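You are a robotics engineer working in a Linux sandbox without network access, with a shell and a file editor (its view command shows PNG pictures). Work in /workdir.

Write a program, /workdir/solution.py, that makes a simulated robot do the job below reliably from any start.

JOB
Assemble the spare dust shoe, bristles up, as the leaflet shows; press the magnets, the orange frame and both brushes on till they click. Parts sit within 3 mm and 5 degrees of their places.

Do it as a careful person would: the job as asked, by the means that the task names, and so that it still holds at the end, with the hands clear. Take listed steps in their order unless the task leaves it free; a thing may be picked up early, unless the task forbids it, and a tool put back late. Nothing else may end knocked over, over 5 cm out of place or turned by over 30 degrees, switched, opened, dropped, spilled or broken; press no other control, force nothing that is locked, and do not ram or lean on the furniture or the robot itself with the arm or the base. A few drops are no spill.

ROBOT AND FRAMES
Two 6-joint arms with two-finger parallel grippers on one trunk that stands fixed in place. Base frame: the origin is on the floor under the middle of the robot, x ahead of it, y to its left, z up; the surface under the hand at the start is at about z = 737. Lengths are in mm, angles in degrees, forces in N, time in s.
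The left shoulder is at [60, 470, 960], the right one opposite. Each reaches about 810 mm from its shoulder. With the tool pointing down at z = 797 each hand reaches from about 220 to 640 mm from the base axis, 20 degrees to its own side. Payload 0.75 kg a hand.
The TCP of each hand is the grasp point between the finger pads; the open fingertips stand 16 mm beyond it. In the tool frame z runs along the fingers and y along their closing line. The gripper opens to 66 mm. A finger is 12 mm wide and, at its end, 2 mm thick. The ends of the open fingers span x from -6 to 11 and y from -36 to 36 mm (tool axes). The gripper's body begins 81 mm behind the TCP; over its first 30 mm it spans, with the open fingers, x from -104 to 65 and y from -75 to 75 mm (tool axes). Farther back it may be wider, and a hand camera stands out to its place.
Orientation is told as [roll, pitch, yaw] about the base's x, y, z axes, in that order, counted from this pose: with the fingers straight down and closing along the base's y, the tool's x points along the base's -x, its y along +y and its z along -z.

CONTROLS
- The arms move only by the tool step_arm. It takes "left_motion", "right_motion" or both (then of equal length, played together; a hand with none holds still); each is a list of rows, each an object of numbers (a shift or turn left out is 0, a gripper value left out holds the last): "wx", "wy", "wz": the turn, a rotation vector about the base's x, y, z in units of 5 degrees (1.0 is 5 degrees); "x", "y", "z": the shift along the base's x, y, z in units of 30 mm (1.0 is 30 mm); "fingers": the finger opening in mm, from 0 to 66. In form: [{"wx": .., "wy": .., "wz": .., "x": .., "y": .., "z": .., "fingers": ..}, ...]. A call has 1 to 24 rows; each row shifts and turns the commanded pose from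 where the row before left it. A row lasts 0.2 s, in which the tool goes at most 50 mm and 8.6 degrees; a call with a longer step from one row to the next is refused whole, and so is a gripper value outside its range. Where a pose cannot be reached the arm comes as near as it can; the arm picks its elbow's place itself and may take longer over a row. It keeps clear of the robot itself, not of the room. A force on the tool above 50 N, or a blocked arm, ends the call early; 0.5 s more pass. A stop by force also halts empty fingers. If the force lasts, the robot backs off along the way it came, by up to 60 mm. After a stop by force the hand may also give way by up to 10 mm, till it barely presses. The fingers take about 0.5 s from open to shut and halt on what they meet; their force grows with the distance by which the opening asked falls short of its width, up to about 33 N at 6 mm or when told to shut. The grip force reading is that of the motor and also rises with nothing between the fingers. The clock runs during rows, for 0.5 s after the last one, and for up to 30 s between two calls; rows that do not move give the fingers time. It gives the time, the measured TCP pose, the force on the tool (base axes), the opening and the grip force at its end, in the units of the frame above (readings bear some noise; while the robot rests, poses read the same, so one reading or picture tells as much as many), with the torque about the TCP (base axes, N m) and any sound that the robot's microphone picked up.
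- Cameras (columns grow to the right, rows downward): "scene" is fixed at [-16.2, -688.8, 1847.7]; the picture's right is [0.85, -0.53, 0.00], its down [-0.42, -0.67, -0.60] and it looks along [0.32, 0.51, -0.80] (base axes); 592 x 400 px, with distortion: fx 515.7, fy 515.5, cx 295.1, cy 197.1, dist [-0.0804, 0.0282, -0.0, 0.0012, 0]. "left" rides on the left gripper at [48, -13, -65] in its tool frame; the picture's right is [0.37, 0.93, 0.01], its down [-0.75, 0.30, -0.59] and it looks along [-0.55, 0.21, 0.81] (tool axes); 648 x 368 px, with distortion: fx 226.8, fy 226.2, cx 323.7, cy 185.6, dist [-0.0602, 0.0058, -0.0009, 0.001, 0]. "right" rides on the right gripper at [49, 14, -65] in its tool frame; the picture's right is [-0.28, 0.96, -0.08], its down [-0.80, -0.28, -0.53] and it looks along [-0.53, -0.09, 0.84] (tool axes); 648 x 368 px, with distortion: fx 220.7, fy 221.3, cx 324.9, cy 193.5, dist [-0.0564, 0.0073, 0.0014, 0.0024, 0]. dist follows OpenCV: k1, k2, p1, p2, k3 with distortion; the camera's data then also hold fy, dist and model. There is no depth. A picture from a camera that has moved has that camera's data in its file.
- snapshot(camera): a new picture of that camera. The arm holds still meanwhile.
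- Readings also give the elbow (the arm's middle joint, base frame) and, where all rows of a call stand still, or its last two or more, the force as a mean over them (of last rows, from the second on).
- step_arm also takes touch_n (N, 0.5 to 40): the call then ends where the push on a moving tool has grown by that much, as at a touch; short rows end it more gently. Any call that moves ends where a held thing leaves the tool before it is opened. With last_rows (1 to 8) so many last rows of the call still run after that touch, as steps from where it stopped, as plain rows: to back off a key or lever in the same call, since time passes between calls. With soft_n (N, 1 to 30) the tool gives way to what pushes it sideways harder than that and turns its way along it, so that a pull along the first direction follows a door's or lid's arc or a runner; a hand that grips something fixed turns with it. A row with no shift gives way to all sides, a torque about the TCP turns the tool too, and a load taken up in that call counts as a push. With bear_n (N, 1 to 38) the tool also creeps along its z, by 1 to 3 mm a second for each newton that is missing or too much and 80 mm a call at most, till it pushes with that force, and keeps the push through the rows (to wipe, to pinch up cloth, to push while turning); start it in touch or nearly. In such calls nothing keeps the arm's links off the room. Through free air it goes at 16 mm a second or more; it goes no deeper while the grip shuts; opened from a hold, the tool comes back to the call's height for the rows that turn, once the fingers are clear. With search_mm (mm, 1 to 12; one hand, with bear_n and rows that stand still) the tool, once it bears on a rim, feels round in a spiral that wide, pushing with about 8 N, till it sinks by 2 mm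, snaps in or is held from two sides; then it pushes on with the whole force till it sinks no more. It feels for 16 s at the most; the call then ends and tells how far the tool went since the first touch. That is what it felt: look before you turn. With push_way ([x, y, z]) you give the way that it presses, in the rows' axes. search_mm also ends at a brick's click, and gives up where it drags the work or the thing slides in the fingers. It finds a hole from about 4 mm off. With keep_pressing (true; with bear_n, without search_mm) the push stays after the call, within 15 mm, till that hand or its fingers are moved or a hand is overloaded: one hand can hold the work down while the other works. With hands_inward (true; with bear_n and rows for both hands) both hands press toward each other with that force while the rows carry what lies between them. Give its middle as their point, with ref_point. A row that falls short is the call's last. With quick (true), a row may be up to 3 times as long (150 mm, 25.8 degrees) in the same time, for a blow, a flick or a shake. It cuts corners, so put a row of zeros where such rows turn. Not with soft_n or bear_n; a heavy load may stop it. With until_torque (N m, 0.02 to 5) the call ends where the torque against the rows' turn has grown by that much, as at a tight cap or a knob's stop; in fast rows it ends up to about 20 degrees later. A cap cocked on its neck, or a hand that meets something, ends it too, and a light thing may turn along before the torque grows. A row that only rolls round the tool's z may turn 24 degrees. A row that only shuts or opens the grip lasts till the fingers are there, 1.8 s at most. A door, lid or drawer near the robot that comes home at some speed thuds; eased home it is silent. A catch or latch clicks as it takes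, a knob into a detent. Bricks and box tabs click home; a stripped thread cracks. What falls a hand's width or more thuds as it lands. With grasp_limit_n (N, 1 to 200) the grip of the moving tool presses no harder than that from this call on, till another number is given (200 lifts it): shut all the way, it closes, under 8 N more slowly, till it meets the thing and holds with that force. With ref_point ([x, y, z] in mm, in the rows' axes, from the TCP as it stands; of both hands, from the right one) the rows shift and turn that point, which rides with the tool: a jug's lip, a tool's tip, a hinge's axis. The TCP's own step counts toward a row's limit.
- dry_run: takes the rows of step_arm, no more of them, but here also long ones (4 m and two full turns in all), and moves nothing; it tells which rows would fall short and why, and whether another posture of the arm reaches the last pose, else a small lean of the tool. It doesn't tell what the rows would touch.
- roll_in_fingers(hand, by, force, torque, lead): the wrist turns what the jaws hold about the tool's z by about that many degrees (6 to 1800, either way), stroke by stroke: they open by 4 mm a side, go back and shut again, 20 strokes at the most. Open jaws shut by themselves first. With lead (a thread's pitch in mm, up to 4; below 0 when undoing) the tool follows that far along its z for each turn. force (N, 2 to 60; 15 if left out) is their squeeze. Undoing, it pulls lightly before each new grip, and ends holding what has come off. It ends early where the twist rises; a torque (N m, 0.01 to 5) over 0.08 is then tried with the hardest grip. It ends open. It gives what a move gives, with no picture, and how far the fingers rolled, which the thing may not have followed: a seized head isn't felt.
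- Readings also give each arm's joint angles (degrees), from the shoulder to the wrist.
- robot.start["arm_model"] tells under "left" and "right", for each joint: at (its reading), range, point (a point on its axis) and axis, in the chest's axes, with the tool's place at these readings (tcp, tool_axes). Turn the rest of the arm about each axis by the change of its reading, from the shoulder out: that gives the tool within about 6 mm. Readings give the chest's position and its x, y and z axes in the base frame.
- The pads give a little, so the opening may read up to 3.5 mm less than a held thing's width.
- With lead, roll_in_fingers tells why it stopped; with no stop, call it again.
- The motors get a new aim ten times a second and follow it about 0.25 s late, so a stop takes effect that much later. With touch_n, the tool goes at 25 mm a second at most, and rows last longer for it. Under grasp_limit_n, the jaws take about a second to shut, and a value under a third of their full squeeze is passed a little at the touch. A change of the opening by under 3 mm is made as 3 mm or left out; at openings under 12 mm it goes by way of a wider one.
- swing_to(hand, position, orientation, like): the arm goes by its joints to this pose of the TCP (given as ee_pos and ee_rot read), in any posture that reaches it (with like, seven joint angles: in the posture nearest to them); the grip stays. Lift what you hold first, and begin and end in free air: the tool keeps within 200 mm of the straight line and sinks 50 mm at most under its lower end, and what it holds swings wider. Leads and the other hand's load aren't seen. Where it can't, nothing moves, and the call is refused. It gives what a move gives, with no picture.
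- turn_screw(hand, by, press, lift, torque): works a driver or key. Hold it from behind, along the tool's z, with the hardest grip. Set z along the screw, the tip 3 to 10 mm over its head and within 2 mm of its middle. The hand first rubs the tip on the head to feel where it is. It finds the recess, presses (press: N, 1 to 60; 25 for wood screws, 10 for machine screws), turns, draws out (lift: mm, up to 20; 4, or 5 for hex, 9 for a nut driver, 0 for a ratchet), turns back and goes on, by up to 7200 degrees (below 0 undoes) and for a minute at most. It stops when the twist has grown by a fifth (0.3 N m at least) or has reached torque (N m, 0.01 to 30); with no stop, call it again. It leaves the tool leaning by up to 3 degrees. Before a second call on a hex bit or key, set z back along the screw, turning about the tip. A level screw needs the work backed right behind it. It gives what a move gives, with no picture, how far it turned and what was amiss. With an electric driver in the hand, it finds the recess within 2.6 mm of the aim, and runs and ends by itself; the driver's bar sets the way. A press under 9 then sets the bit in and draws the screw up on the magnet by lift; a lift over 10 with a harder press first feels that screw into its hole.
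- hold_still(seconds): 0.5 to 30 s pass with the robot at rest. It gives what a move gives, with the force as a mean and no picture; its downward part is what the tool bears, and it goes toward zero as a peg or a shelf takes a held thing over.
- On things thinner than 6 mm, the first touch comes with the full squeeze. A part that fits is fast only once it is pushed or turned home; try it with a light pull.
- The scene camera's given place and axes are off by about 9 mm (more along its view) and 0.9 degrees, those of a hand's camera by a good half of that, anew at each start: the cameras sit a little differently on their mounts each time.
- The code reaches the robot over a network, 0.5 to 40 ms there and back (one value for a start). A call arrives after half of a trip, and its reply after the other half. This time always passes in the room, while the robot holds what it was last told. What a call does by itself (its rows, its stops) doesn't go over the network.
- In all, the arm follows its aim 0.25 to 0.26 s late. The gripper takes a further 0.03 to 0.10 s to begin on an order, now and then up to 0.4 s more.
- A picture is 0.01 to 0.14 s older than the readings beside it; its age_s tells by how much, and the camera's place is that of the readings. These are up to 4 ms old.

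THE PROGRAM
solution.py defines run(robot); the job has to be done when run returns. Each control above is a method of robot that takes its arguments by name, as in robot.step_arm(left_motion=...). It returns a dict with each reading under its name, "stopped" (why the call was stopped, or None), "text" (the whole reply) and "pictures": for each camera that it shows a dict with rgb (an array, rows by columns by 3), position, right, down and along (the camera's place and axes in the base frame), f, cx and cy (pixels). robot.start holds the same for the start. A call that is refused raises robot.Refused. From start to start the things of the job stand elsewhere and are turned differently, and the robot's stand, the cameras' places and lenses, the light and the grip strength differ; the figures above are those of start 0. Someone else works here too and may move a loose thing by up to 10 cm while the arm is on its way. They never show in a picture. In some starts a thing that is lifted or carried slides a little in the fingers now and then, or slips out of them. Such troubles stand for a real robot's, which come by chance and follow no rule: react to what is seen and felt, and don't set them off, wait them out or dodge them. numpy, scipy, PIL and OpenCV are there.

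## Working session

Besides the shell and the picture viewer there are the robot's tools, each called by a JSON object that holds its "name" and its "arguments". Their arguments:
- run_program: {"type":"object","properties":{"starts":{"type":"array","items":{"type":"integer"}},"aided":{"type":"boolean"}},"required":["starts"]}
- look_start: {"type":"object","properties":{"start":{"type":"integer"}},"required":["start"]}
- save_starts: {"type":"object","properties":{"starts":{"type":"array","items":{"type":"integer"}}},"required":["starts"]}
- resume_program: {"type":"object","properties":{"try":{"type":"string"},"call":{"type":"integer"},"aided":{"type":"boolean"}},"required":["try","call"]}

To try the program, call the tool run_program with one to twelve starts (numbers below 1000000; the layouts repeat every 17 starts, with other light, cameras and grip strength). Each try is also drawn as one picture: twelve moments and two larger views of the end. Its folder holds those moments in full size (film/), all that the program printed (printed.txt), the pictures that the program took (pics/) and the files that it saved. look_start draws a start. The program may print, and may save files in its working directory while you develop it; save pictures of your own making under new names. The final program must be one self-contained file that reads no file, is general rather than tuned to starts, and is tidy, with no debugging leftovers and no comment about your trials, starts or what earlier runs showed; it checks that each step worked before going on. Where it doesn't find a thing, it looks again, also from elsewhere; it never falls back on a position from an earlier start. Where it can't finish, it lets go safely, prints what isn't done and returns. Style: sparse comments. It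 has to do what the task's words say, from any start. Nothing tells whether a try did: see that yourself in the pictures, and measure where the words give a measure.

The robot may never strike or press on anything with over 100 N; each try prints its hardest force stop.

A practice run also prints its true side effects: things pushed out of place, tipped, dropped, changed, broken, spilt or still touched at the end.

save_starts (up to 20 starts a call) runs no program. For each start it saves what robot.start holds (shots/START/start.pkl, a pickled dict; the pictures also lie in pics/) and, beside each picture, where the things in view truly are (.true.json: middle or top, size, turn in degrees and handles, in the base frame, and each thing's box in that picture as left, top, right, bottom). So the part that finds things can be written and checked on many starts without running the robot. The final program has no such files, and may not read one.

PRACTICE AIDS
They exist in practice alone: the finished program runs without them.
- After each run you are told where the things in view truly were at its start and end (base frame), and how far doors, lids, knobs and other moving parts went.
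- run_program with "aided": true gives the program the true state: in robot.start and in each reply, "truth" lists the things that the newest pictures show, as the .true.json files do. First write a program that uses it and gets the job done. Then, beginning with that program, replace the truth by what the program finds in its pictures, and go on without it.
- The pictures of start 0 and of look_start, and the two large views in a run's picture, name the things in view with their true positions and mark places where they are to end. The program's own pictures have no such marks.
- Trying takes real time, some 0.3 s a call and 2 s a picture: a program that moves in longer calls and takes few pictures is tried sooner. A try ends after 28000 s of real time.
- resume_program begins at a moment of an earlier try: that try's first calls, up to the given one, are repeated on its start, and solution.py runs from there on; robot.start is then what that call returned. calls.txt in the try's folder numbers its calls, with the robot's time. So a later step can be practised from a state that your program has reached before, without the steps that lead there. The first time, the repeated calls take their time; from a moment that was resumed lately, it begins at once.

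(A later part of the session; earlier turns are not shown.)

```bash
cd /workdir && cat src/8_*.py; ls runs; df -h /workdir | tail -1
```

```text
# ---------------------------------------------------------------- the job

PECK = 4.5
OFFSETS = np.mgrid[-5.2:5.3:0.4, -3.6:3.7:0.4].reshape(2, -1).T
PRESS_FORCES = (8, 17, 24, 30, 35, 40)


def next_aim(pecks):
    """The offset, in the tool's level axes, that most likely meets the seat after these pecks (offset, height)."""
    def meets(offsets):
        return np.exp(-(norm(offsets) / 1.15) ** 4)

    belief = 1 / (1 + norm(OFFSETS / [1.8, 1.3]) ** 2) ** 2
    for offset, height in pecks:
        if height > max(height for _, height in pecks) - 2.5:
            belief = belief * (1 - 0.8 * meets(OFFSETS - offset))
    return OFFSETS[(meets(OFFSETS[:, None] - OFFSETS) @ belief).argmax()]


class Job(Handling):

    @property
    def latched(self):
        """How many parts are clicked home: a pop is one coming loose again."""
        return sum(arm.clicks - arm.pops for arm in self.arms)

    def clicked(self, part):
        """Whether this part and each one fitted before it is latched."""
        return self.latched > sum(other.shape.clicks for other in self.bench.shoe[1:] if other is not part)

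    def seek(self, part):
        views = self.look_over()
        if not self.find(part, views, 8):
            if part.is_magnet and part.last is not None:
                self.make_room(part.at(self.bench.levelled(part, part.last)))
            raise Failed(f'the {part.name} is not to be found')
        self.bench.revise(views)

    def lay_ready(self, part):
        """Sees to it that a part is found and lies flat on the table."""
        if part.pose is None:
            self.seek(part)
        if self.bench.askew(part) and not self.set_aside(part):
            self.make_room(part)
            raise Failed(f'the {part.name} lies askew')

    def awkwardness(self, poses):
        """How hard it is to work on the shoe from straight above, at each of these poses."""
        bench = self.bench
        ends = apply(poses, np.array([[-47, 0, 0], [126, 0, 0], [46, 45, 0], [46, -45, 0]]) * bench.scale)
        tall, low = (on_map(room_in(bench.fixed < height), ends).min(1) for height in (70, 1))
        costs = []
        for arm in self.arms:
            reach = norm((ends - arm.shoulder)[..., :2])
            fetching = sum(ramp(norm((part.place - arm.shoulder)[:2]), 570, 700) for part in bench.others(bench.body))
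            costs.append(1.5 * ramp(reach.max(1), 510, 570) + 9 * ramp(reach.max(1), 570, 690)
                         + 3 * ramp(reach.min(1), 280, 200) + 0.3 * fetching)
        return np.min(costs, 0) + 4 * ramp(tall, 115, 60) + ramp(low, 90, 30)

    def place_body(self):
        """Brings the body within easy reach of one arm, clearing a place for it if need be."""
        bench, body = self.bench, self.bench.body
        for part in [body, *bench.loose()]:
            self.lay_ready(part)
        burdens = {part: 1.5 if part is bench.frame else 0.9 for part in bench.loose()}
        points = body.volume(10)
        for _ in range(8):
            spots = bench.spots(body, 3000, skipped=bench.parts)
            blocked = {part: on_map(bench.footprint(part), apply(spots, points[points[:, 2] < 1])).min(1) < 24
                       for part in burdens}
            clearing = sum(blocked[part] * burdens[part] for part in burdens)
            costs = self.awkwardness(spots) + clearing + REGRIP_COST
            if costs.min(initial=np.inf) >= self.awkwardness(body.pose[None])[0]:
                return
            best = costs.argmin()
            blocker = next((part for part in burdens if blocked[part][best]), None)
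            if blocker:
                if not self.set_aside(blocker, bench.footprint(body.at(spots[best])) > 25):
                    burdens[blocker] = 20
            else:
                good = np.nonzero((clearing == 0) & (costs < costs[best] + 1))[0][:200]
                if not self.relocate(body, spots[good], 2 * costs[good]):
                    self.make_room(body)

    def blindness(self, arm, part, grip):
        """How badly the camera would see a part held like this over its seat, and the shoe beneath."""
        bench, view = self.bench, View(arm, self.robot.start['pictures'][arm.side])
        held = part.at(raised(bench.body.pose @ part.seat, CARRY))
        view.joints, view.opening, view.load = arm.solve(held.pose @ grip), part.shape.band, [held]
        view.locate()
        return (vagueness(view, held, spread(2, 0.7, 1, 3))
                + 1.5 * vagueness(view, bench.anchor, spread(2, 0.1, 0.1, 2), bench.others(bench.anchor)))

    def ways_to_fit(self, part):
        """The grips for fitting a part, its equivalent seats, and the costs by arm, seat and grip."""
        bench, shape = self.bench, Magnet() if part.is_magnet else part.shape
        grips = Grips(bench, Part(part.name, shape, part.scale), shape.fitting_grips)
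        seats = part.seat @ turn('z', np.arange(1 if shape.symmetry == 1 else 8) * 45 * DEG)
        leaning = grips.lean * (3 if isinstance(shape, (Frame, Collar)) else 9)
        costs = self.costs(grips, bench.body.pose @ seats, [part, *bench.shoe]) + leaning + grips.strain
        if shape.symmetry == 1:
            for k, seat, index in zip(*np.nonzero(np.isfinite(costs))):
                costs[k, seat, index] += 0.7 * self.blindness(self.arms[k], part, grips.poses[index])
        return grips, seats, costs

    def watch_shoe(self, arm, seen):
        """A second look at the shoe, which must show in this one if it did not before."""
        if not self.watch(arm, self.bench.body, 3 if seen else 8) and not seen:
            self.bench.place(self.bench.body, None)
            raise Failed('the shoe is not where it was')
        return True

    def insert(self, arm, part, seat):
        """Feels the held part into its seat, pushes it down and lets go."""
        bench, shape = self.bench, part.shape
        away = -4 * getattr(shape, 'opens', 0) * bench.body.pose[:3, 0] * (bench.brushes[0] in bench.shoe)
        entry, pecks, felt = shape.entry * part.scale, [], 0.0

        def goal(height):
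            return raised(bench.body.pose @ seat @ inv(arm.load.pose), entry + felt + height)

        self.go(arm, shift(*2 * away) @ goal(CARRY + 6))
        seen, missed = self.watch(arm, bench.body), None
        for _ in range(14):
            arm.line(shift(*1.5 * away) @ goal(16))
            seen = self.watch_shoe(arm, seen)
            if shape.symmetry == 1 and arm.load_view is None:
                raise Failed(f'the {part.name} has shifted in the fingers')
            point = apply(arm.load.pose, [SOCKETS[0, 0] * part.scale * (shape.symmetry == 1), 0, 0])
            axes = turn('z', yaw_of(goal(0)))[:2, :2]
            if missed is not None:
                # A miss may drag the shoe along, so it counts from where the shoe is now.
                reached = gap(goal(0), missed, point)
                pecks.append((reached[:2] @ axes, reached[2] + felt))
                felt = max(felt, reached[2] + felt - 0.3)
            target = shift(*axes @ next_aim(pecks), 0) @ goal(0)
            arm.approach(twisted(target, arm.settle(raised(target, 4), point, away=away), point), PECK, away)
            if -3 < gap(target, arm.pose, point)[2] < -1.2:
                arm.line(raised(arm.pose, -3), pace=2, free=False)
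            if gap(target, arm.pose, point)[2] < -3 or self.clicked(part):
                break
            missed = arm.pose
        else:
            arm.line(shift(*away) @ goal(CARRY))
            raise Failed(f'the {part.name} does not go in')
        if part in bench.brushes and not self.clicked(part):
            # Its ends may still ride on the pegs.
            arm.circle(raised(target, -PECK), (1.5, 2.8))
        arm.line(raised(arm.pose, gap(arm.pose, goal(-entry - 1), point)[2]), pace=3, free=False)
        arm.bear(8)
        arm.bear(0)
        bench.join(part)
        self.release(arm, arm.load_width)

    def way_to_press(self, part, spots):
        """The arm, its pose in the part's frame and its opening."""
        bench = self.bench
        if part.is_magnet and bench.frame in bench.shoe:
            # Only an edge of the fingertips gets into the frame's eye.
            grips = Grips(bench, part, spots, (-24, -16, 16, 24), margin=0)
            uphill = grips.poses[:, :2, 0] * np.sign(grips.poses[:, 2:3, 0])
            grips.poses = shift(*3.5 * uphill.T, 0) @ grips.poses
            fingers = apply(part.pose @ grips.poses, finger_edges(0))
            cramped = sum(4 * ramp(brush.distance(fingers).min(1), 3, -9) for brush in bench.brushes if brush in bench.shoe)
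        else:
            grips, cramped = Grips(bench, part, spots, np.arange(-30, 31, 6), margin=0), 0
        costs = self.costs(grips, [part.pose], [part, *bench.shoe])[:, 0] + 4 * grips.lean + cramped
        k, index = cheapest(costs)
        if not np.isfinite(costs[k, index]):
            raise Failed(f'no hand can press the {part.name}')
        return self.arms[k], grips.poses[index], min(grips.width[index], WIDE_OPEN)

    def press(self, part, spots):
        """Presses on a fitted part until it clicks; returns how high above its seat it was felt."""
        shape, before = part.shape, self.latched
        arm, grip, opening = self.way_to_press(part, spots)
        self.go(arm, raised(part.pose @ grip, HOVER))
        seen = self.watch(arm, part, 8)
        if seen and part in self.bench.brushes and not self.bench.on_pegs(self.view, part):
            return -np.inf
        arm.fingers(opening)
        arm.line(raised(part.pose @ grip, 14))
        self.watch_shoe(arm, seen)
        goal = part.pose @ grip

        def height():
            return gap(goal, arm.pose, TIP)[2]

        try:
            aimed = twisted(goal, arm.settle(raised(goal, 5), within=1.0), TIP)
            arm.approach(aimed, 3)
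            for depth in np.arange(3, shape.give + 7, 3):
                if height() > 2 - depth:
                    break
                arm.line(raised(goal, -depth - 3), free=False)
            else:
                return -np.inf
            for force in PRESS_FORCES if shape.clicks else PRESS_FORCES[:1]:
                if self.clicked(part) or part.is_magnet and self.latched > before or height() < -shape.give - 4:
                    break
                arm.bear(force)
            return height()
        finally:
            arm.bear(0)
            if shape.give:
                arm.fingers(arm.opening - 16)
            arm.line(raised(goal, HOVER))

    def press_home(self, part):
        """Presses a part, and again those that may have popped loose; True once all is home."""
        if not part.shape.clicks:
            return -2 < self.press(part, part.shape.presses[0]) < 2.8
        for spots in part.shape.presses:
            if not self.clicked(part) and self.press(part, spots) < -part.shape.give and part in self.bench.brushes:
                break
            for other in self.bench.shoe[1:-1]:
                if other.shape.clicks and any(arm.pops for arm in self.arms) and not self.clicked(part):
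                    self.press(other, other.shape.presses[0])
        return self.clicked(part)

    def mount(self, part):
        """Gets a part into its seat, after whatever standing up, regripping or clearing that takes."""
        for _ in range(8):
            grips, seats, costs = self.ways_to_fit(part)
            if not np.isfinite(costs.min()):
                self.make_room(self.bench.body)
            elif isinstance(part.shape, LyingMagnet):
                self.stand(part, grips, costs.min(1))
            elif taken := self.fetch(part, grips, costs.min(1)):
                k, index = taken
                planned = seats[costs[k, :, index].argmin()] @ grips.poses[index] @ self.arms[k].load.pose
                return self.insert(self.arms[k], part, seats[np.abs(wrap(yaw_of(seats) - yaw_of(planned))).argmin()])
        raise Failed(f'no way to take the {part.name}')

    def fit(self, part):
        bench = self.bench
        if bench.anchor.pose is None:
            self.seek(bench.anchor)
        if part not in bench.shoe:
            if len(bench.shoe) <= 2:
                self.place_body()
            self.lay_ready(part)
            self.mount(part)
        if not self.press_home(part):
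            bench.shoe.remove(part)
            bench.place(part, None)
            raise Failed(f'the {part.name} is not home')

    def withdraw(self):
        """Lifts the working hand and sets down what it holds."""
        arm, self.wary = self.working, False
        if arm is None:
            return
        if arm.load:
            with suppress(Failed):
                self.feel_load(arm)
        if arm.load and not self.clicked(None):
            arm.line(raised(arm.pose, 20))
            self.set_down(arm)
        else:
            self.release(arm, arm.opening, np.clip(self.bench.level + 100 - apply(arm.pose, TIP)[2], 1, HOVER))

    def persist(self, part):
        """Fits a part, taking stock and trying again after each mishap."""
        trouble, self.wary = None, True
        for _ in range(10):
            try:
                if trouble:
                    self.withdraw()
                    if part not in self.bench.shoe and self.clicked(part):
                        self.bench.join(part)
                    self.wary = self.take_stock() or not isinstance(trouble, Changed)
                return self.fit(part)
            except Failed as failure:
                trouble = failure
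                print(f'Trying again: {trouble}.')
        self.withdraw()
        raise trouble

    def finish(self):
        """Lets go of anything still held, once it rests on something, and takes both hands clear."""
        for arm in sorted(self.arms, key=lambda arm: arm is not self.working):
            try:
                if arm.load:
                    points = apply(arm.pose @ arm.load.pose, arm.load.volume(4))
                    arm.line(raised(arm.pose, -headroom(self.bench.skyline(), points)), pace=4, free=False)
                    self.release(arm, arm.opening)
                self.park(arm)
            except (Failed, self.robot.Refused) as trouble:
                print(f'The {arm.side} hand is not clear: {trouble}.')


def run(robot):
    job, done = Job(robot), []
    try:
        job.lay_out()
        bench = job.bench
        for part in [*bench.magnets, *bench.inserts, bench.frame, *bench.brushes]:
            job.persist(part)
            done.append(part)
        print('The dust shoe is assembled.')
    except (Failed, robot.Refused) as trouble:
        missing = ', '.join(part.name for part in job.bench.parts[1:] if part not in done)
        print(f'Stopped: {trouble}. Not fitted: {missing}.')
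    job.finish()
002_start4
003_start4
004_start1
005_start1
006_start0
006_start10
006_start12
006_start13
006_start14
006_start15
006_start16
006_start2
006_start3
006_start5
006_start6
006_start7
007_start12
008_start12
009_start12
010_start12
011_start12
012_start12
013_start12
014_start12
015_start12
016_start12
017_start12
018_start12
019_start12
020_start10
020_start12
020_start2
021_start0
021_start1
021_start11
021_start3
021_start4
021_start5
021_start6
022_start12
022_start4
022_start6
022_start7
023_start12
024_start12
025_start13
025_start14
025_start15
025_start16
025_start7
025_start8
025_start9
026_start0
026_start1
026_start10
026_start11
026_start16
026_start2
026_start3
026_start5
027_start12
027_start16
027_start19
027_start2
027_start23
027_start29
027_start32
027_start33
027_start4
027_start6
028_start16
028_start34
028_start35
028_start37
028_start39
028_start4
028_start41
028_start42
028_start43
028_start44
028_start45
028_start47
029_start47
030_start47
031_start39
032_start16
032_start39
032_start4
032_start44
032_start47
032_start48
032_start49
032_start50
033_start16
033_start51
033_start52
033_start53
033_start54
033_start55
033_start56
033_start57
034_start54
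/dev/vda        252G   11G   71G  14% /
```

```bash
cd /workdir && cat src/3_*.py src/4_*.py
```

```text
# ---------------------------------------------------------------- shapes
# Drawing sizes; the kit's scale is measured. Body, frame and brushes share one frame of
# reference: its origin lies under the spindle bore and x points to the hose bore.

WIDE_END, NARROW_END, SPAN, PEG = 52.0, 43.0, 88.0, 7.0
FLANK = np.arccos((WIDE_END - NARROW_END) / SPAN)
SOCKETS = np.array([[46.0, 28.0], [46.0, -28.0]])


def circle(x, y, radius, count, outward=1):
    angle = (np.arange(count) + 0.5) * 2 * np.pi / count
    normals = np.c_[np.cos(angle), np.sin(angle)]
    return normals * radius + [x, y], normals * outward


def oval(inset, outward=1, density=1):
    along = np.linspace(0, 1, 24 * density)[1:-1]
    wide, narrow = np.linspace(FLANK, 2 * np.pi - FLANK, 42 * density), np.linspace(-FLANK, FLANK, 34 * density)
    angle = np.r_[wide, 0 * along - FLANK, narrow, 0 * along + FLANK]
    share = np.r_[0 * wide, along, 0 * narrow + 1, along[::-1]]
    normals = np.c_[np.cos(angle), np.sin(angle)]
    radius = WIDE_END + (NARROW_END - WIDE_END) * share - inset
    return normals * radius[:, None] + np.c_[SPAN * share, 0 * share], normals * outward


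def oval_distance(x, y):
    y = np.abs(y)
    along = x * np.sin(FLANK) - y * np.cos(FLANK)
    return np.where(along < 0, np.hypot(x, y) - WIDE_END,
                    np.where(along > SPAN * np.sin(FLANK), np.hypot(x - SPAN, y) - NARROW_END,
                             y * np.sin(FLANK) + x * np.cos(FLANK) - WIDE_END))


def socket_distance(x, y):
    return np.hypot(x - SOCKETS[0, 0], np.abs(y) - SOCKETS[0, 1])


def between(value, low, high):
    return np.maximum(low - value, value - high)


def joined(*pieces):
    return tuple(np.concatenate(column) for column in zip(*pieces))


def chosen(piece, keep):
    return tuple(column[keep] for column in piece)


def rim(curve, z):
    """A level edge: its points, tangents and outward directions."""
    points, normals = curve
    zero = np.zeros(len(points))
    return np.c_[points, zero + z], np.c_[-normals[:, 1], normals[:, 0], zero], np.c_[normals, zero]


def facing(curve, eye):
    """How squarely the wall under each point faces the eye, from -1 to 1."""
    sight = eye - np.c_[curve[0], np.zeros(len(curve[0]))]
    return (sight[:, :2] * curve[1]).sum(1) / norm(sight)


def silhouette(curve, eye, low, high):
    return rim(curve, np.where(facing(curve, eye) > 0, low, high))


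def upright_edge(point, outward, heights):
    ones = np.ones((len(heights), 1))
    return np.c_[ones * point, heights], ones * UP, ones * np.r_[outward, 0]


def wall_grips(x, radius, angles, z, width):
    """Grips across a round wall: x, y, the fingertips' height, the closing direction and the width."""
    return [(x + radius * np.cos(a), radius * np.sin(a), z, a, width) for a in np.array(angles) * DEG]


def flank_grips(places, inset, z, width):
    return [(x, side * (WIDE_END - inset - x * np.cos(FLANK)) / np.sin(FLANK), z, side * FLANK, width)
            for x in places for side in (1, -1)]


def whiteness(rgb):
    return rgb[..., :2].min(-1)


def orangeness(rgb):
    return 0.7 * (rgb[..., 0] - rgb[..., 2])


def darkness(rgb):
    return -rgb.max(-1)


def greyness(rgb):
    return 300 * (rgb[..., 0] - rgb[..., 2]) / (rgb[..., 0] + rgb[..., 2] + 40).clip(1)


class Body:
    height = 16.0
    middle = np.array([39.5, 0.0, 16.0])
    tone, colour, shows_at, symmetry = staticmethod(whiteness), 'white', [16], 1
    curve = joined(oval(0), circle(0, 0, 29, 40, -1), circle(SPAN, 0, 22, 32, -1),
                   *(circle(x, y, 6.4, 12, -1) for x, y in SOCKETS))
    grips = ([(48.5, 0, 5.5, 0, 40)] + wall_grips(0, 40.5, range(75, 300, 15), 5.5, 23)
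             + wall_grips(SPAN, 31.5, range(-90, 105, 15), 5.5, 23))

    def distance(self, x, y, z):
        bores = np.maximum(29 - np.hypot(x, y), 22 - np.hypot(x - SPAN, y))
        return np.maximum(np.maximum(oval_distance(x, y), bores), between(z, 0, self.height))

    def outline(self, eye):
        return rim(self.curve, self.height)


class Frame:
    height, band = 10.0, 20.0
    middle = np.array([39.5, 0.0, 4.0])
    tone, colour, shows_at, symmetry = staticmethod(orangeness), 'orange', [5], 1
    grips = (flank_grips([46.5], 14.6, 1.5, 29) + wall_grips(SPAN, 33, range(-90, 105, 30), 1.5, 20)
             + wall_grips(0, 42, range(90, 285, 30), 1.5, 20))
    fitting_grips, entry, clicks, give = grips[:2], 9.0, True, 0.0
    presses = [[(x, 0, 10, np.pi / 2, 72)] for x in (44, 38, 50)]

    def __init__(self):
        inner = oval(self.band, -1)
        eyes = joined(*(circle(x, y, 9.7, 16) for x, y in SOCKETS))
        self.curve = joined(oval(0), chosen(inner, socket_distance(*inner[0].T) > 12),
                            chosen(eyes, oval_distance(*eyes[0].T) < -self.band - 2),
                            *(circle(x, y, 6.4, 10, -1) for x, y in SOCKETS))

    def distance(self, x, y, z):
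        eye = socket_distance(x, y)
        plan = np.maximum(np.minimum(between(oval_distance(x, y), -self.band, 0), eye - 9.7), 6.4 - eye)
        return np.maximum(plan, between(z, 0, self.height))

    def outline(self, eye):
        side = facing(self.curve, eye)
        broad = side * self.height / norm(eye - self.middle) > 0.02
        return joined(rim(chosen(self.curve, (side < 0.03) | broad), self.height), rim(chosen(self.curve, broad), 0))


class Brush:
    height, band, strip = 45.0, 10.0, 8.0
    tone, colour, shows_at, symmetry = staticmethod(darkness), 'dark', [3, 34], 1
    entry, clicks, give = PEG, True, 21.0

    def __init__(self, end, opens):
        self.end, self.opens = end, opens
        self.middle = np.array([end - 45.0 * opens, 0.0, 4.0])
        self.holes = np.array([[end - 15.0 * opens, y, 0.0] for y in (43, -43)])
        walls = joined(oval(0, 1, 2), oval(self.band, -1, 2))
        outer = (WIDE_END - end * np.cos(FLANK)) / np.sin(FLANK)
        across = outer - self.band * np.array([0.25, 0.5, 0.75])
        ends = np.c_[np.full(6, end), np.r_[across, -across]], np.tile([opens, 0.0], (6, 1))
        self.curve = joined(chosen(walls, (end - walls[0][:, 0]) * opens > 1.5), ends)
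        self.corners = [(np.array([end, side * y]), np.array([0.0, side * out]))
                        for side in (1, -1) for y, out in ((outer, 1), (outer - self.band, -1))]
        x, radius, apex = (0, WIDE_END, 180) if opens > 0 else (SPAN, NARROW_END, 0)
        self.grips = (wall_grips(x, radius - self.band / 2, np.arange(-90, 91, 15) + apex, 1.5, self.band)
                      + flank_grips([end - 25 * opens], self.band / 2, 1.5, self.band))
        self.fitting_grips = self.grips[2:11]
        # The open fingers wedge between the two walls, near the brush's centre of mass.
        self.presses = [[(x, 0, self.height, np.pi / 2, opening)] for x, opening in
                        (((-7, 68), (-14, 62), (0, 70)) if opens > 0 else ((82, 54), (62, 58), (92, 50)))]

    def distance(self, x, y, z):
        thinner = np.where(z > self.strip, 1.0, 0.0)
        plan = np.maximum(between(oval_distance(x, y), -self.band, 0), (x - self.end) * self.opens) + thinner
        return np.maximum(plan, between(z, 0, self.height))

    def outline(self, eye):
        edges = [rim(chosen(self.curve, facing(self.curve, eye) > 0), 0)]
        if norm(eye - self.middle) < 122:
            edges.append(rim(chosen(self.curve, facing(self.curve, eye) > 0.2), self.strip))
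        for corner, side in self.corners:
            sight = eye[:2] - corner
            if sight[0] * self.opens * (sight @ side) < 0:
                edges.append(upright_edge(corner, side + [self.opens, 0], np.linspace(1.5, self.strip - 1, 4)))
        return joined(*edges)


class Collar:
    height, radius, bore = 22.0, 28.5, 25.0
    middle = np.array([0.0, 0.0, 11.0])
    tone, colour, shows_at, symmetry = staticmethod(darkness), 'dark', [3, 16], np.inf
    curve = joined(circle(0, 0, radius, 40), circle(0, 0, bore, 32, -1))
    grips = wall_grips(0, 0, range(0, 180, 15), 13.5, 57)
    fitting_grips, entry, clicks, give = grips, 12.0, False, 0.0
    presses = [[(x, y, z, a + np.pi / 2, 0) for x, y, z, a, _ in wall_grips(0, 26.7, range(0, 360, 30), 22, 0)]]

    def distance(self, x, y, z):
        return np.maximum(between(np.hypot(x, y), self.bore, self.radius), between(z, 0, self.height))

    def outline(self, eye):
        glossy = (facing(self.curve, eye) > 0) & (norm(self.curve[0]) > self.bore + 1)
        return silhouette(chosen(self.curve, ~glossy), eye, 0, self.height)


class Grille:
    height, radius, deck, knob = 21.0, 21.5, 6.0, 6.0
    middle = np.array([0.0, 0.0, 6.0])
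    tone, colour, shows_at, symmetry = staticmethod(greyness), 'metal', [7], np.inf
    curve = circle(0, 0, radius, 40)
    grips = wall_grips(0, 0, range(0, 180, 15), 10, 12)
    fitting_grips, entry, clicks, give = grips, 6.0, False, 0.0
    presses = [wall_grips(0, 0, range(0, 180, 30), deck, 36)]

    def distance(self, x, y, z):
        r = np.hypot(x, y)
        return np.minimum(np.maximum(r - self.radius, between(z, 0, self.deck)),
                          np.maximum(r - self.knob, between(z, 0, self.height)))

    def outline(self, eye):
        return rim(self.curve, self.deck)


class Magnet:
    """Upright. Its side mirrors the table, so only the top shows."""
    height, radius, bevel = 15.0, 6.0, 1.0
    middle = np.array([0.0, 0.0, 15.0])
    colour, shows_at, symmetry = 'metal', [12], np.inf
    curve = circle(0, 0, radius - bevel / 2, 24)
    grips = wall_grips(0, 0, range(0, 180, 15), 7.5, 12)
    fitting_grips, entry, clicks, give = grips, 6.0, True, 0.0
    presses = [wall_grips(0, 0, range(0, 180, 30), height, 0)] * 3

    def distance(self, x, y, z):
        return np.maximum(np.hypot(x, y) - self.radius, between(z, 0, self.height))

    def outline(self, eye):
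        return rim(self.curve, self.height)


class LyingMagnet:
    """Along x. Only the band that mirrors the room above shows against the table."""
    height, radius, half = 12.0, 6.0, 7.5
    middle = np.array([0.0, 0.0, 6.0])
    colour, shows_at, symmetry = 'metal', [12], 2
    grips = wall_grips(0, 0, (90, 78, 102, 66, 114), 1.5, 12) + wall_grips(0, 0, (0, -16, 16), 1.5, 15)

    def distance(self, x, y, z):
        return np.maximum(np.hypot(y, z - self.radius) - self.radius, np.abs(x) - self.half)

    def outline(self, eye):
        middle, end = np.arctan2(eye[1], eye[2] - self.radius) / 2, self.half - 0.6
        run = np.linspace(-0.8, 0.8, 7)
        x = np.r_[run, run, np.ones(5), -np.ones(5)] * end
        angle = middle + np.r_[np.ones(7), -np.ones(7), run[1:-1], run[1:-1]] * 47 * DEG
        around = np.c_[0 * x, np.cos(angle), -np.sin(angle)]
        along, sides = np.tile([1.0, 0, 0], (24, 1)), (np.arange(24) < 14)[:, None]
        return (np.c_[x, self.radius * np.sin(angle), self.radius * (1 + np.cos(angle))],
                np.where(sides, along, around),
                np.where(sides, around * np.sign(angle - middle)[:, None], along * np.sign(x)[:, None]))


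class Fingers:
    """The two fingers in the tool frame."""
    middle = TIP
    tone = staticmethod(lambda rgb: -60 * np.log(rgb.max(-1).clip(0) + 40))

    def __init__(self, opening):
        self.half = opening / 2

    def section(self, back):
        """The x and y spans of one finger at a distance behind its tip."""
        return (-1.34 - 0.357 * back, 8.39 + 0.203 * back,
                self.half + 0.098 * back, self.half + 2.09 + 0.4305 * back)

    def distance(self, x, y, z):
        back = TIP[2] - z
        x0, x1, y0, y1 = self.section(back)
        knuckle = np.clip(back - 48, 0, 14) * 0.8
        return np.maximum(np.maximum(between(x, x0, x1 + knuckle), between(np.abs(y), y0, y1)), between(back, 0, 80))

    def outline(self, eye):
        edges = []
        for side in (1, -1):
            for i, j, length, outward in ((1, 3, 36, 1), (0, 2, 55, -1)):
                back = np.linspace(1.5, length, 16)
                spans = self.section(back)
                points = np.c_[spans[i], side * spans[j], TIP[2] - back]
                edges.append((points, np.gradient(points, axis=0), np.tile([outward, side * outward, 0], (16, 1))))
            tip = np.c_[np.linspace(1, 6, 4), np.full(4, side * self.half), np.full(4, TIP[2])]
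            edges.append((tip, np.tile([1.0, 0, 0], (4, 1)), np.tile([0, -side, 0.2], (4, 1))))
        return joined(*edges)


class Part:
    """A shape with a size, a pose (None while unknown or held), a last known pose and a seat on the body."""

    def __init__(self, name, shape, scale=1.0, T=None, seat=ORIGIN):
        self.name, self.shape, self.scale, self.pose, self.last = name, shape, scale, T, T
        self.seat = shift(*np.multiply(seat, scale))

    @property
    def middle(self):
        return self.shape.middle * self.scale

    @property
    def place(self):
        return apply(self.pose, self.middle)

    @property
    def is_magnet(self):
        return isinstance(self.shape, (Magnet, LyingMagnet))

    def at(self, T):
        return Part(self.name, self.shape, self.scale, T)

    def volume(self, step):
        """Points that fill the part, in its own frame."""
        points = np.mgrid[-54:135:step, -54:55:step, 0:47:step].reshape(3, -1)
        return points.T[self.shape.distance(*points) < step / 2] * self.scale

    def core(self):
        """Points well inside the part, in its own frame and in no order."""
        points = self.volume(2.5)
        return RANDOM.permutation(points[self.at(np.eye(4)).distance(points) < -1.2])[:600]

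    def distance(self, points):
        local = (points - self.pose[:3, 3]) @ self.pose[:3, :3] / self.scale
        return self.shape.distance(local[..., 0], local[..., 1], local[..., 2]) * self.scale


# ---------------------------------------------------------------- pictures

CELL = 3.0
GRID = np.stack(np.meshgrid(np.arange(120, 840, CELL), np.arange(-450, 690, CELL), indexing='ij'), -1)
BRASS = 105.0


def ramp(value, low, high):
    return np.clip((value - low) / (high - low), 0, 1)


def disc(radius, cell=CELL):
    size = 2 * int(round(radius / cell)) + 1
    return cv2.getStructuringElement(cv2.MORPH_ELLIPSE, (size, size))


def opened(region, radius):
    return cv2.morphologyEx(np.uint8(region), cv2.MORPH_OPEN, disc(radius))


def closed(region, radius):
    return cv2.morphologyEx(np.uint8(region), cv2.MORPH_CLOSE, disc(radius))


class View:
    """A picture from a hand's camera; its place follows the arm's calibration."""

    def __init__(self, arm, picture):
        self.arm, self.joints, self.opening = arm, arm.joints, arm.opening
        self.rgb = np.asarray(picture['rgb'], np.float32)
        self.size = self.rgb.shape[1::-1]
        self.focal = np.array([picture['f'], picture.get('fy', picture['f'])])
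        self.centre = np.array([picture['cx'], picture['cy']])
        self.lens = np.array(picture.get('dist', np.zeros(5)), float)
        self.widest = max(np.linspace(0, 7, 71), key=lambda r: np.sqrt(r) * self.gain(r))
< truncated lines 360-483 >
...(-1))[..., None]

    def seek(self, pixels, normals, tone, radius):
        """For each outline point, the offset of the best matching edge along its normal, or nan."""
        steps = np.arange(-radius - 2.5, radius + 2.51, 0.25)
        profile = tone(self.sample(pixels[:, None] + normals[:, None] * steps[None, :, None]))
        slope = -4 * gaussian_filter1d(profile, 2.6, axis=1, order=1)
        peaks = (slope >= np.roll(slope, 1, 1)) & (slope > np.roll(slope, -1, 1)) & (np.abs(steps) <= radius)
        merit = np.where(peaks, slope, 0) * np.exp(-0.5 * (steps / radius) ** 2)
        best, row = merit.argmax(1).clip(1, len(steps) - 2), np.arange(len(pixels))
        a, b, c = slope[row, best - 1], slope[row, best], slope[row, best + 1]
        offset = steps[best] + 0.125 * (a - c) / np.minimum(a - 2 * b + c, -1e-6)
        return np.where((merit[row, best] > 0) & (b > 4.5), offset, np.nan)


class Match:
    """A part's pose fitted to the edges in pictures, near a prior pose with the given spread."""
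    whole = True

    def __init__(self, views, part, spread, others=(), point=None, start=None, radii=(7, 4, 2.5, 1.5)):
        point = part.middle if point is None else point
        prior = np.zeros((7, 7))
        prior[:6, :6] = np.diag(1 / np.square(spread)) if np.ndim(spread) == 1 else inv(spread)
        prior[6, 6] = 1 / 0.2 ** 2
        T, bloom = part.pose if start is None else start, 0.0
        self.camera, self.shape = views[0].pose, part.shape
        self.pose, self.share, self.count, self.error, self.information = T, 0.0, 0, 9.0, prior[:6, :6]
        for radius in radii:
            found, expected = [], 0
            for view in views:
                edge = view.edges_of(part.at(T), others)
                if len(edge[0]):
                    pixels, normals = view.across(T, edge)
                    offset = view.seek(pixels, normals, part.shape.tone, radius)
                    expected += len(offset)
                    found.append((view,) + chosen((edge[0], pixels + normals * offset[:, None], normals),
                                                  np.isfinite(offset)))
            if sum(len(item[1]) for item in found) < 6:
                self.share, self.count = 0.0, 0
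                return
            for _ in range(4):
                J, miss = joined(*(self.linearised(T, point, *item) for item in found))
                miss = miss - bloom
                weight = 1 / (1 + (miss / (radius / 4)) ** 2) / max(0.5, radius / 5) ** 2
                H = J.T @ (J * weight[:, None]) + prior
                step = np.linalg.solve(H, J.T @ (miss * weight) - prior @ np.r_[gap(part.pose, T, point), bloom])
                T, bloom = twisted(T, step[:6], point), bloom + step[6]
            self.pose, self.information = T, inv(inv(H)[:6, :6])
            self.count = int((np.abs(miss) < 0.8).sum())
            self.share, self.error = self.count / expected, float(np.median(np.abs(miss)))

    @property
    def sure(self):
        return self.count > 12 and self.share > (0.7 if self.shape.symmetry == 1 and self.count < 25 else 0.55)

    @staticmethod
    def linearised(T, point, view, points, targets, normals):
        world = apply(T, points)
        pixels = view.project(world)
        slope = ((view.project(world + 0.01 * np.eye(3)[:, None]) - pixels) * normals).sum(-1).T / 0.01
        return (np.c_[slope, np.cross(world - apply(T, point), slope), np.ones(len(world))],
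                ((targets - pixels) * normals).sum(1))


class Blob:
    """A magnet's form and pose, from the patch that it makes against the table."""
    step = 0.5

    def __init__(self, view, part, others, off):
        self.shape, self.pose, self.share, self.whole = part.shape, part.pose, 0.0, True
        sight = part.place - view.eye
        axes, steps = np.linalg.svd([sight])[2][1:], np.arange(-off - 14, off + 14, self.step)
        rays = sight + np.stack(np.meshgrid(steps, steps), -1) @ axes
        for patch, free in self.patches(view, part, rays, others):
            ray = rays[patch].mean(0)
            if norm(ray - sight) > off + 5:
                continue
            for shape, yaw in [(Magnet(), 0)] + [(LyingMagnet(), yaw) for yaw in range(-90, 90, 3)]:
                T = part.pose @ turn('z', yaw * DEG)
                edge = apply(T, shape.outline(apply(inv(T), view.eye))[0] * part.scale) - view.eye
                offset = ray * edge[:, 2].mean() / ray[2] - edge.mean(0)
                plane = (edge + offset) @ axes.T * (sight @ sight) / ((edge + offset) @ sight)[:, None]
                hull = cv2.convexHull(np.int32(16 * (plane - steps[0]) / self.step))
                model = cv2.blur(cv2.fillConvexPoly(np.zeros(patch.shape), hull, 1, shift=4), (3, 3))
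                share = (model * patch).sum() / ((model * model + patch - model * patch) * (0.3 + 0.7 * free)).sum()
                share -= 0.05 * (type(shape) is not type(part.shape))
                if share > self.share:
                    self.shape, self.pose, self.share = shape, shift(*offset) @ T, share
                    self.whole = cv2.dilate(np.uint8(patch), disc(1, 1))[~free].sum() * self.step < 5

    @property
    def sure(self):
        return self.share > 0.66

    def patches(self, view, part, rays, others):
        """The small grey patches among these rays, each with the rays that nothing else stands in."""
        pixels = view.project(view.eye + rays)
        ground = view.eye + rays * np.clip((part.pose[2, 3] - view.eye[2]) / rays[..., 2:], 1, 2)
        free = view.inside(pixels) & (view.sample(pixels, view.open_pixels) > 0.9)
        free[free] = ~view.hidden(ground[free], [other for other in others if other.distance(part.place) < 70], 1.5)
        if free.mean() < 0.2:
            return
        warm = greyness(cv2.GaussianBlur(view.sample(pixels), (0, 0), 0.9))
        warm -= np.percentile(warm[free], 40)
        thing = (warm > 17).astype(np.uint8)
        free &= cv2.dilate(cv2.erode(thing, disc(10, self.step)), disc(11.5, self.step)) == 0
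        count, labels = cv2.connectedComponents(thing * free)
        for patch in (labels == label for label in range(1, count)):
            patch &= warm > 0.5 * np.percentile(warm[patch], 80).clip(0, BRASS)
            if 25 < patch.sum() * self.step ** 2 < 240 and np.percentile(warm[patch], 30) < BRASS:
                yield patch, free


def contrast(view, part, poses, others=(), reach=1.5):
    """How well the part's outline, as seen at its present pose, meets edges at each of these poses."""
    edge = view.edges_of(part, others)
    if len(edge[0]) < 6:
        return np.zeros(len(poses))
    edge = chosen(edge, slice(None, None, len(edge[0]) // 70 + 1))
    pixels, normals = view.across(poses, edge)
    step = part.shape.tone(view.sample(pixels - reach * normals)) - part.shape.tone(view.sample(pixels + reach * normals))
    return (np.tanh(step / 30) * view.inside(pixels)).mean(1)


def likeness(views, part, poses):
    """For each pose, the share of the part's bulk in whose place its colour shows."""
    world = apply(poses, part.core()[:90])
    votes, weights = 0.5, 1.0
    for view in views:
        pixels = view.project(world)
        weight = view.sample(pixels, view.open_pixels) * view.inside(pixels) * 300 / norm(part.place - view.eye)
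        votes += (view.sample(pixels, view.colours[part.shape.colour]) * weight).sum(1)
        weights += weight.sum(1)
    return votes / weights


def drift(before, after, brush):
    """A held brush's pose in the fingers, followed by its bristles from one view to the next, or None."""
    def relief(view):
        tone = cv2.GaussianBlur(np.log(view.rgb[..., 1].clip(0, 100) + 10), (0, 0), 0.8)
        return np.uint8(128 + 127 * np.tanh(2 * (tone - cv2.GaussianBlur(tone, (0, 0), 10))))

    def flow(a, b, pixels):
        return cv2.calcOpticalFlowPyrLK(relief(a), relief(b), pixels, None, winSize=(21, 21), maxLevel=3)

    def motion(x):
        return twisted(np.eye(4), x * [2, 0.5, 2, 2 * DEG, 6 * DEG, 1.2 * DEG], TIP - 5 * UP)

    def misses(x):
        return before.project(apply(before.tool @ motion(x) @ inv(before.tool), points[good])) - targets[good]

    pixels, rays = before.rays(8)
    samples = before.eye + rays[:, None] * np.arange(12, 130)[:, None]
    hits = brush.at(before.tool @ brush.pose).distance(samples) < 0
    points = samples[np.arange(len(rays)), hits.argmax(1)]
    points, pixels = chosen((points, pixels.reshape(-1, 2)), hits.any(1) & ~before.behind(before.fingers, points, 3))
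    if len(points) < 40:
        return None
    targets, found, _ = flow(before, after, pixels)
    good = (found.ravel() > 0) & (norm(flow(after, before, targets)[0] - pixels) < 1)
    x = np.zeros(6)
    for scale in (8, 1.5):
        x = least_squares(lambda x: np.append(misses(x), np.tile(x, 12)), x, loss='cauchy', f_scale=scale).x
    return motion(x) @ brush.pose if (norm(misses(x)) < 2).sum() > 0.12 * len(points) else None


def along_spokes(view, grille):
    """The grille's pose, turned so that its x axis runs along one of the eight spokes."""
    angle = np.tile(np.arange(96) * np.pi / 48, 3)
    ring = np.c_[np.cos(angle), np.sin(angle)] * np.repeat([12, 14, 16], 96)[:, None]
    points = apply(grille.pose, np.c_[ring, np.full(len(ring), Grille.deck)] * grille.scale)
    pixels = view.project(points)
    shown = view.inside(pixels) & ~view.behind(view.fingers, points) & ~view.hidden(points + UP, [grille])
    if shown.sum() < 60:
        return grille.pose
    tone = greyness(view.sample(pixels[None]))[0, shown]
    return grille.pose @ turn('z', np.angle((tone - tone.mean()) @ np.exp(8j * angle[shown])) / 8)


def spread(level, height, tilt, yaw):
    return np.array([level, level, height, tilt * DEG, tilt * DEG, yaw * DEG])


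def vagueness(view, part, doubt, others=()):
    """How many mm a part may still be off after a match in this view."""
    edge = view.edges_of(part, others)
    J = Match.linearised(part.pose, Frame.middle, view, edge[0], *view.across(part.pose, edge))[0][:, :6]
    return np.sqrt(inv(np.diag(doubt ** -2) + J.T @ J / 8).diagonal() @ [1, 1, 0, 0, 0, NARROW_END ** 2])


def find_mount(views):
    """Moves the camera to where the fingers' outline shows it to sit; returns how sure that is."""
    view = copy(views[0])
    view.rgb = np.sqrt(np.mean([other.rgb ** 2 for other in views], 0))
    view.pose, view.eye = view.arm.mount, view.arm.mount[:3, 3]
    fingers = view.fingers.at(np.eye(4))
    steps = np.arange(-18, 18.1, 2.0)
    poses = shift(*np.array(list(itertools.product(steps, steps[1:-1], steps))).T)
    best = np.argsort(-contrast(view, fingers, poses, reach=2.5))[:6]
    match = max((Match([view], fingers, spread(6, 6, 0.4, 0.4), point=view.eye, start=poses[i]) for i in best),
                key=lambda match: match.count - 20 * match.error)
    view.arm.mount = inv(match.pose) @ view.pose
    return match


def candidates(views, part, level, count=3, allowed=1.0):
    """The likeliest poses of a part on the table, by its colour inside and the table's around it."""
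    shape = part.shape

    def merged(colour, heights):
        plans = [view.plan(view.colours[colour], level + z * part.scale) for view in views for z in heights]
        return ((sum(a * w for a, w in plans) + 0.008) / (sum(w for _, w in plans) + 0.02)).astype(np.float32)

    inside = merged(shape.colour, shape.shows_at)
    outside = merged('table', shape.shows_at if part.is_magnet else [0])
    if isinstance(shape, Frame):
        outside = np.maximum(outside, 0.9 - 1.25 * inside)
    half = 33 if shape.symmetry == 1 else 14
    x, y = np.mgrid[-half:half + 1, -half:half + 1] * CELL / part.scale
    yaws = np.arange(0, max(2 * np.pi / shape.symmetry, 0.01), (10 if shape.symmetry == 1 else 45) * DEG)
    scores = []
    for yaw in yaws:
        distance = shape.distance(x * np.cos(yaw) + y * np.sin(yaw) + shape.middle[0],
                                  y * np.cos(yaw) - x * np.sin(yaw), np.full(x.shape, 4.0))
        core, halo = ramp(distance, 1.5, -1.5), ramp(np.abs(distance - 8), 5, 3)
        scores.append(cv2.filter2D(inside, -1, core / core.sum()) * cv2.filter2D(outside, -1, halo / halo.sum()))
    best, which = np.max(scores, 0) * allowed, np.argmax(scores, 0)
    for _ in range(count):
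        cell = np.unravel_index(best.argmax(), best.shape)
        if best[cell] > 0.12:
            yield best[cell], flat(*GRID[cell], level, yaws[which[cell]]) @ shift(-part.middle[0], 0, 0)
        best[norm(GRID - GRID[cell]) < 20] = 0


def sighting(view, part, level):
    """The body or the frame in one picture, while the camera's place is still uncertain."""
    matches = []
    for _, T in candidates([view], part, level, 2):
        for yaw in (0, np.pi):
            guess = part.at(twisted(T, np.r_[0, 0, 0, 0, 0, yaw], part.middle))
            matches.append(Match([view], guess, spread(20, 20, 5, 15), radii=(10, 10, 7, 7, 4, 4, 2.5, 1.5)))
    return max((match for match in matches if match.share > 0.75 and match.count > 90),
               key=lambda match: match.count, default=None)


def calibrate(mounts, sightings, level):
    """Fits both arms' errors, the table's level and the kit's scale to the sightings that agree."""
    names = sorted({part.name for _, part, _ in sightings})
    latest = {part.name: match.pose for _, part, match in sightings}
    x = np.r_[level, 0.97, np.zeros(30), np.ravel([np.r_[latest[n][:2, 3], yaw_of(latest[n])] for n in names])]
    floor = np.diag(np.square(spread(0.35, 0.35, 0.12, 0.12)))
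    used = [(view, part, inv(match.camera) @ match.pose, np.linalg.cholesky(inv(inv(match.information) + floor)).T)
            for view, part, match in sightings]

    def misses(x):
        rows, priors = [], [[(x[0] - level) / 20, (x[1] - 0.97) / 0.05]]
        for (arm, (mount, root)), values in zip(mounts.items(), x[2:32].reshape(2, 15)):
            arm.offsets, arm.shoulder = values[:6] * DEG, arm.told_shoulder + values[6:9]
            arm.mount = twisted(mount, np.linalg.solve(root, values[9:]), ORIGIN)
            priors.append(values / np.r_[0.8, 0.25, 0.5, 2.5, 2, 3, 5, 4, 1.2, np.full(6, 0.7)])
        for view, part, seen, root in used:
            camera = view.arm.pose_at(view.joints) @ view.arm.mount
            px, py, yaw = x[32:].reshape(-1, 3)[names.index(part.name)]
            measured = camera @ pose(seen[:3, :3], seen[:3, 3] * x[1] / part.scale)
            rows.append(root @ gap(flat(px, py, x[0], yaw), measured, part.shape.middle * x[1]))
        return np.array(rows), np.concatenate(priors)

    while True:
        x = least_squares(lambda x: np.append(*misses(x)), x, loss='soft_l1', f_scale=2, x_scale='jac', max_nfev=40).x
        errors = norm(misses(x)[0])
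        if errors.max() < 7 or len(used) < 5:
            return x[0], x[1], [(view, part) for view, part, _, _ in used]
        used.pop(errors.argmax())
```

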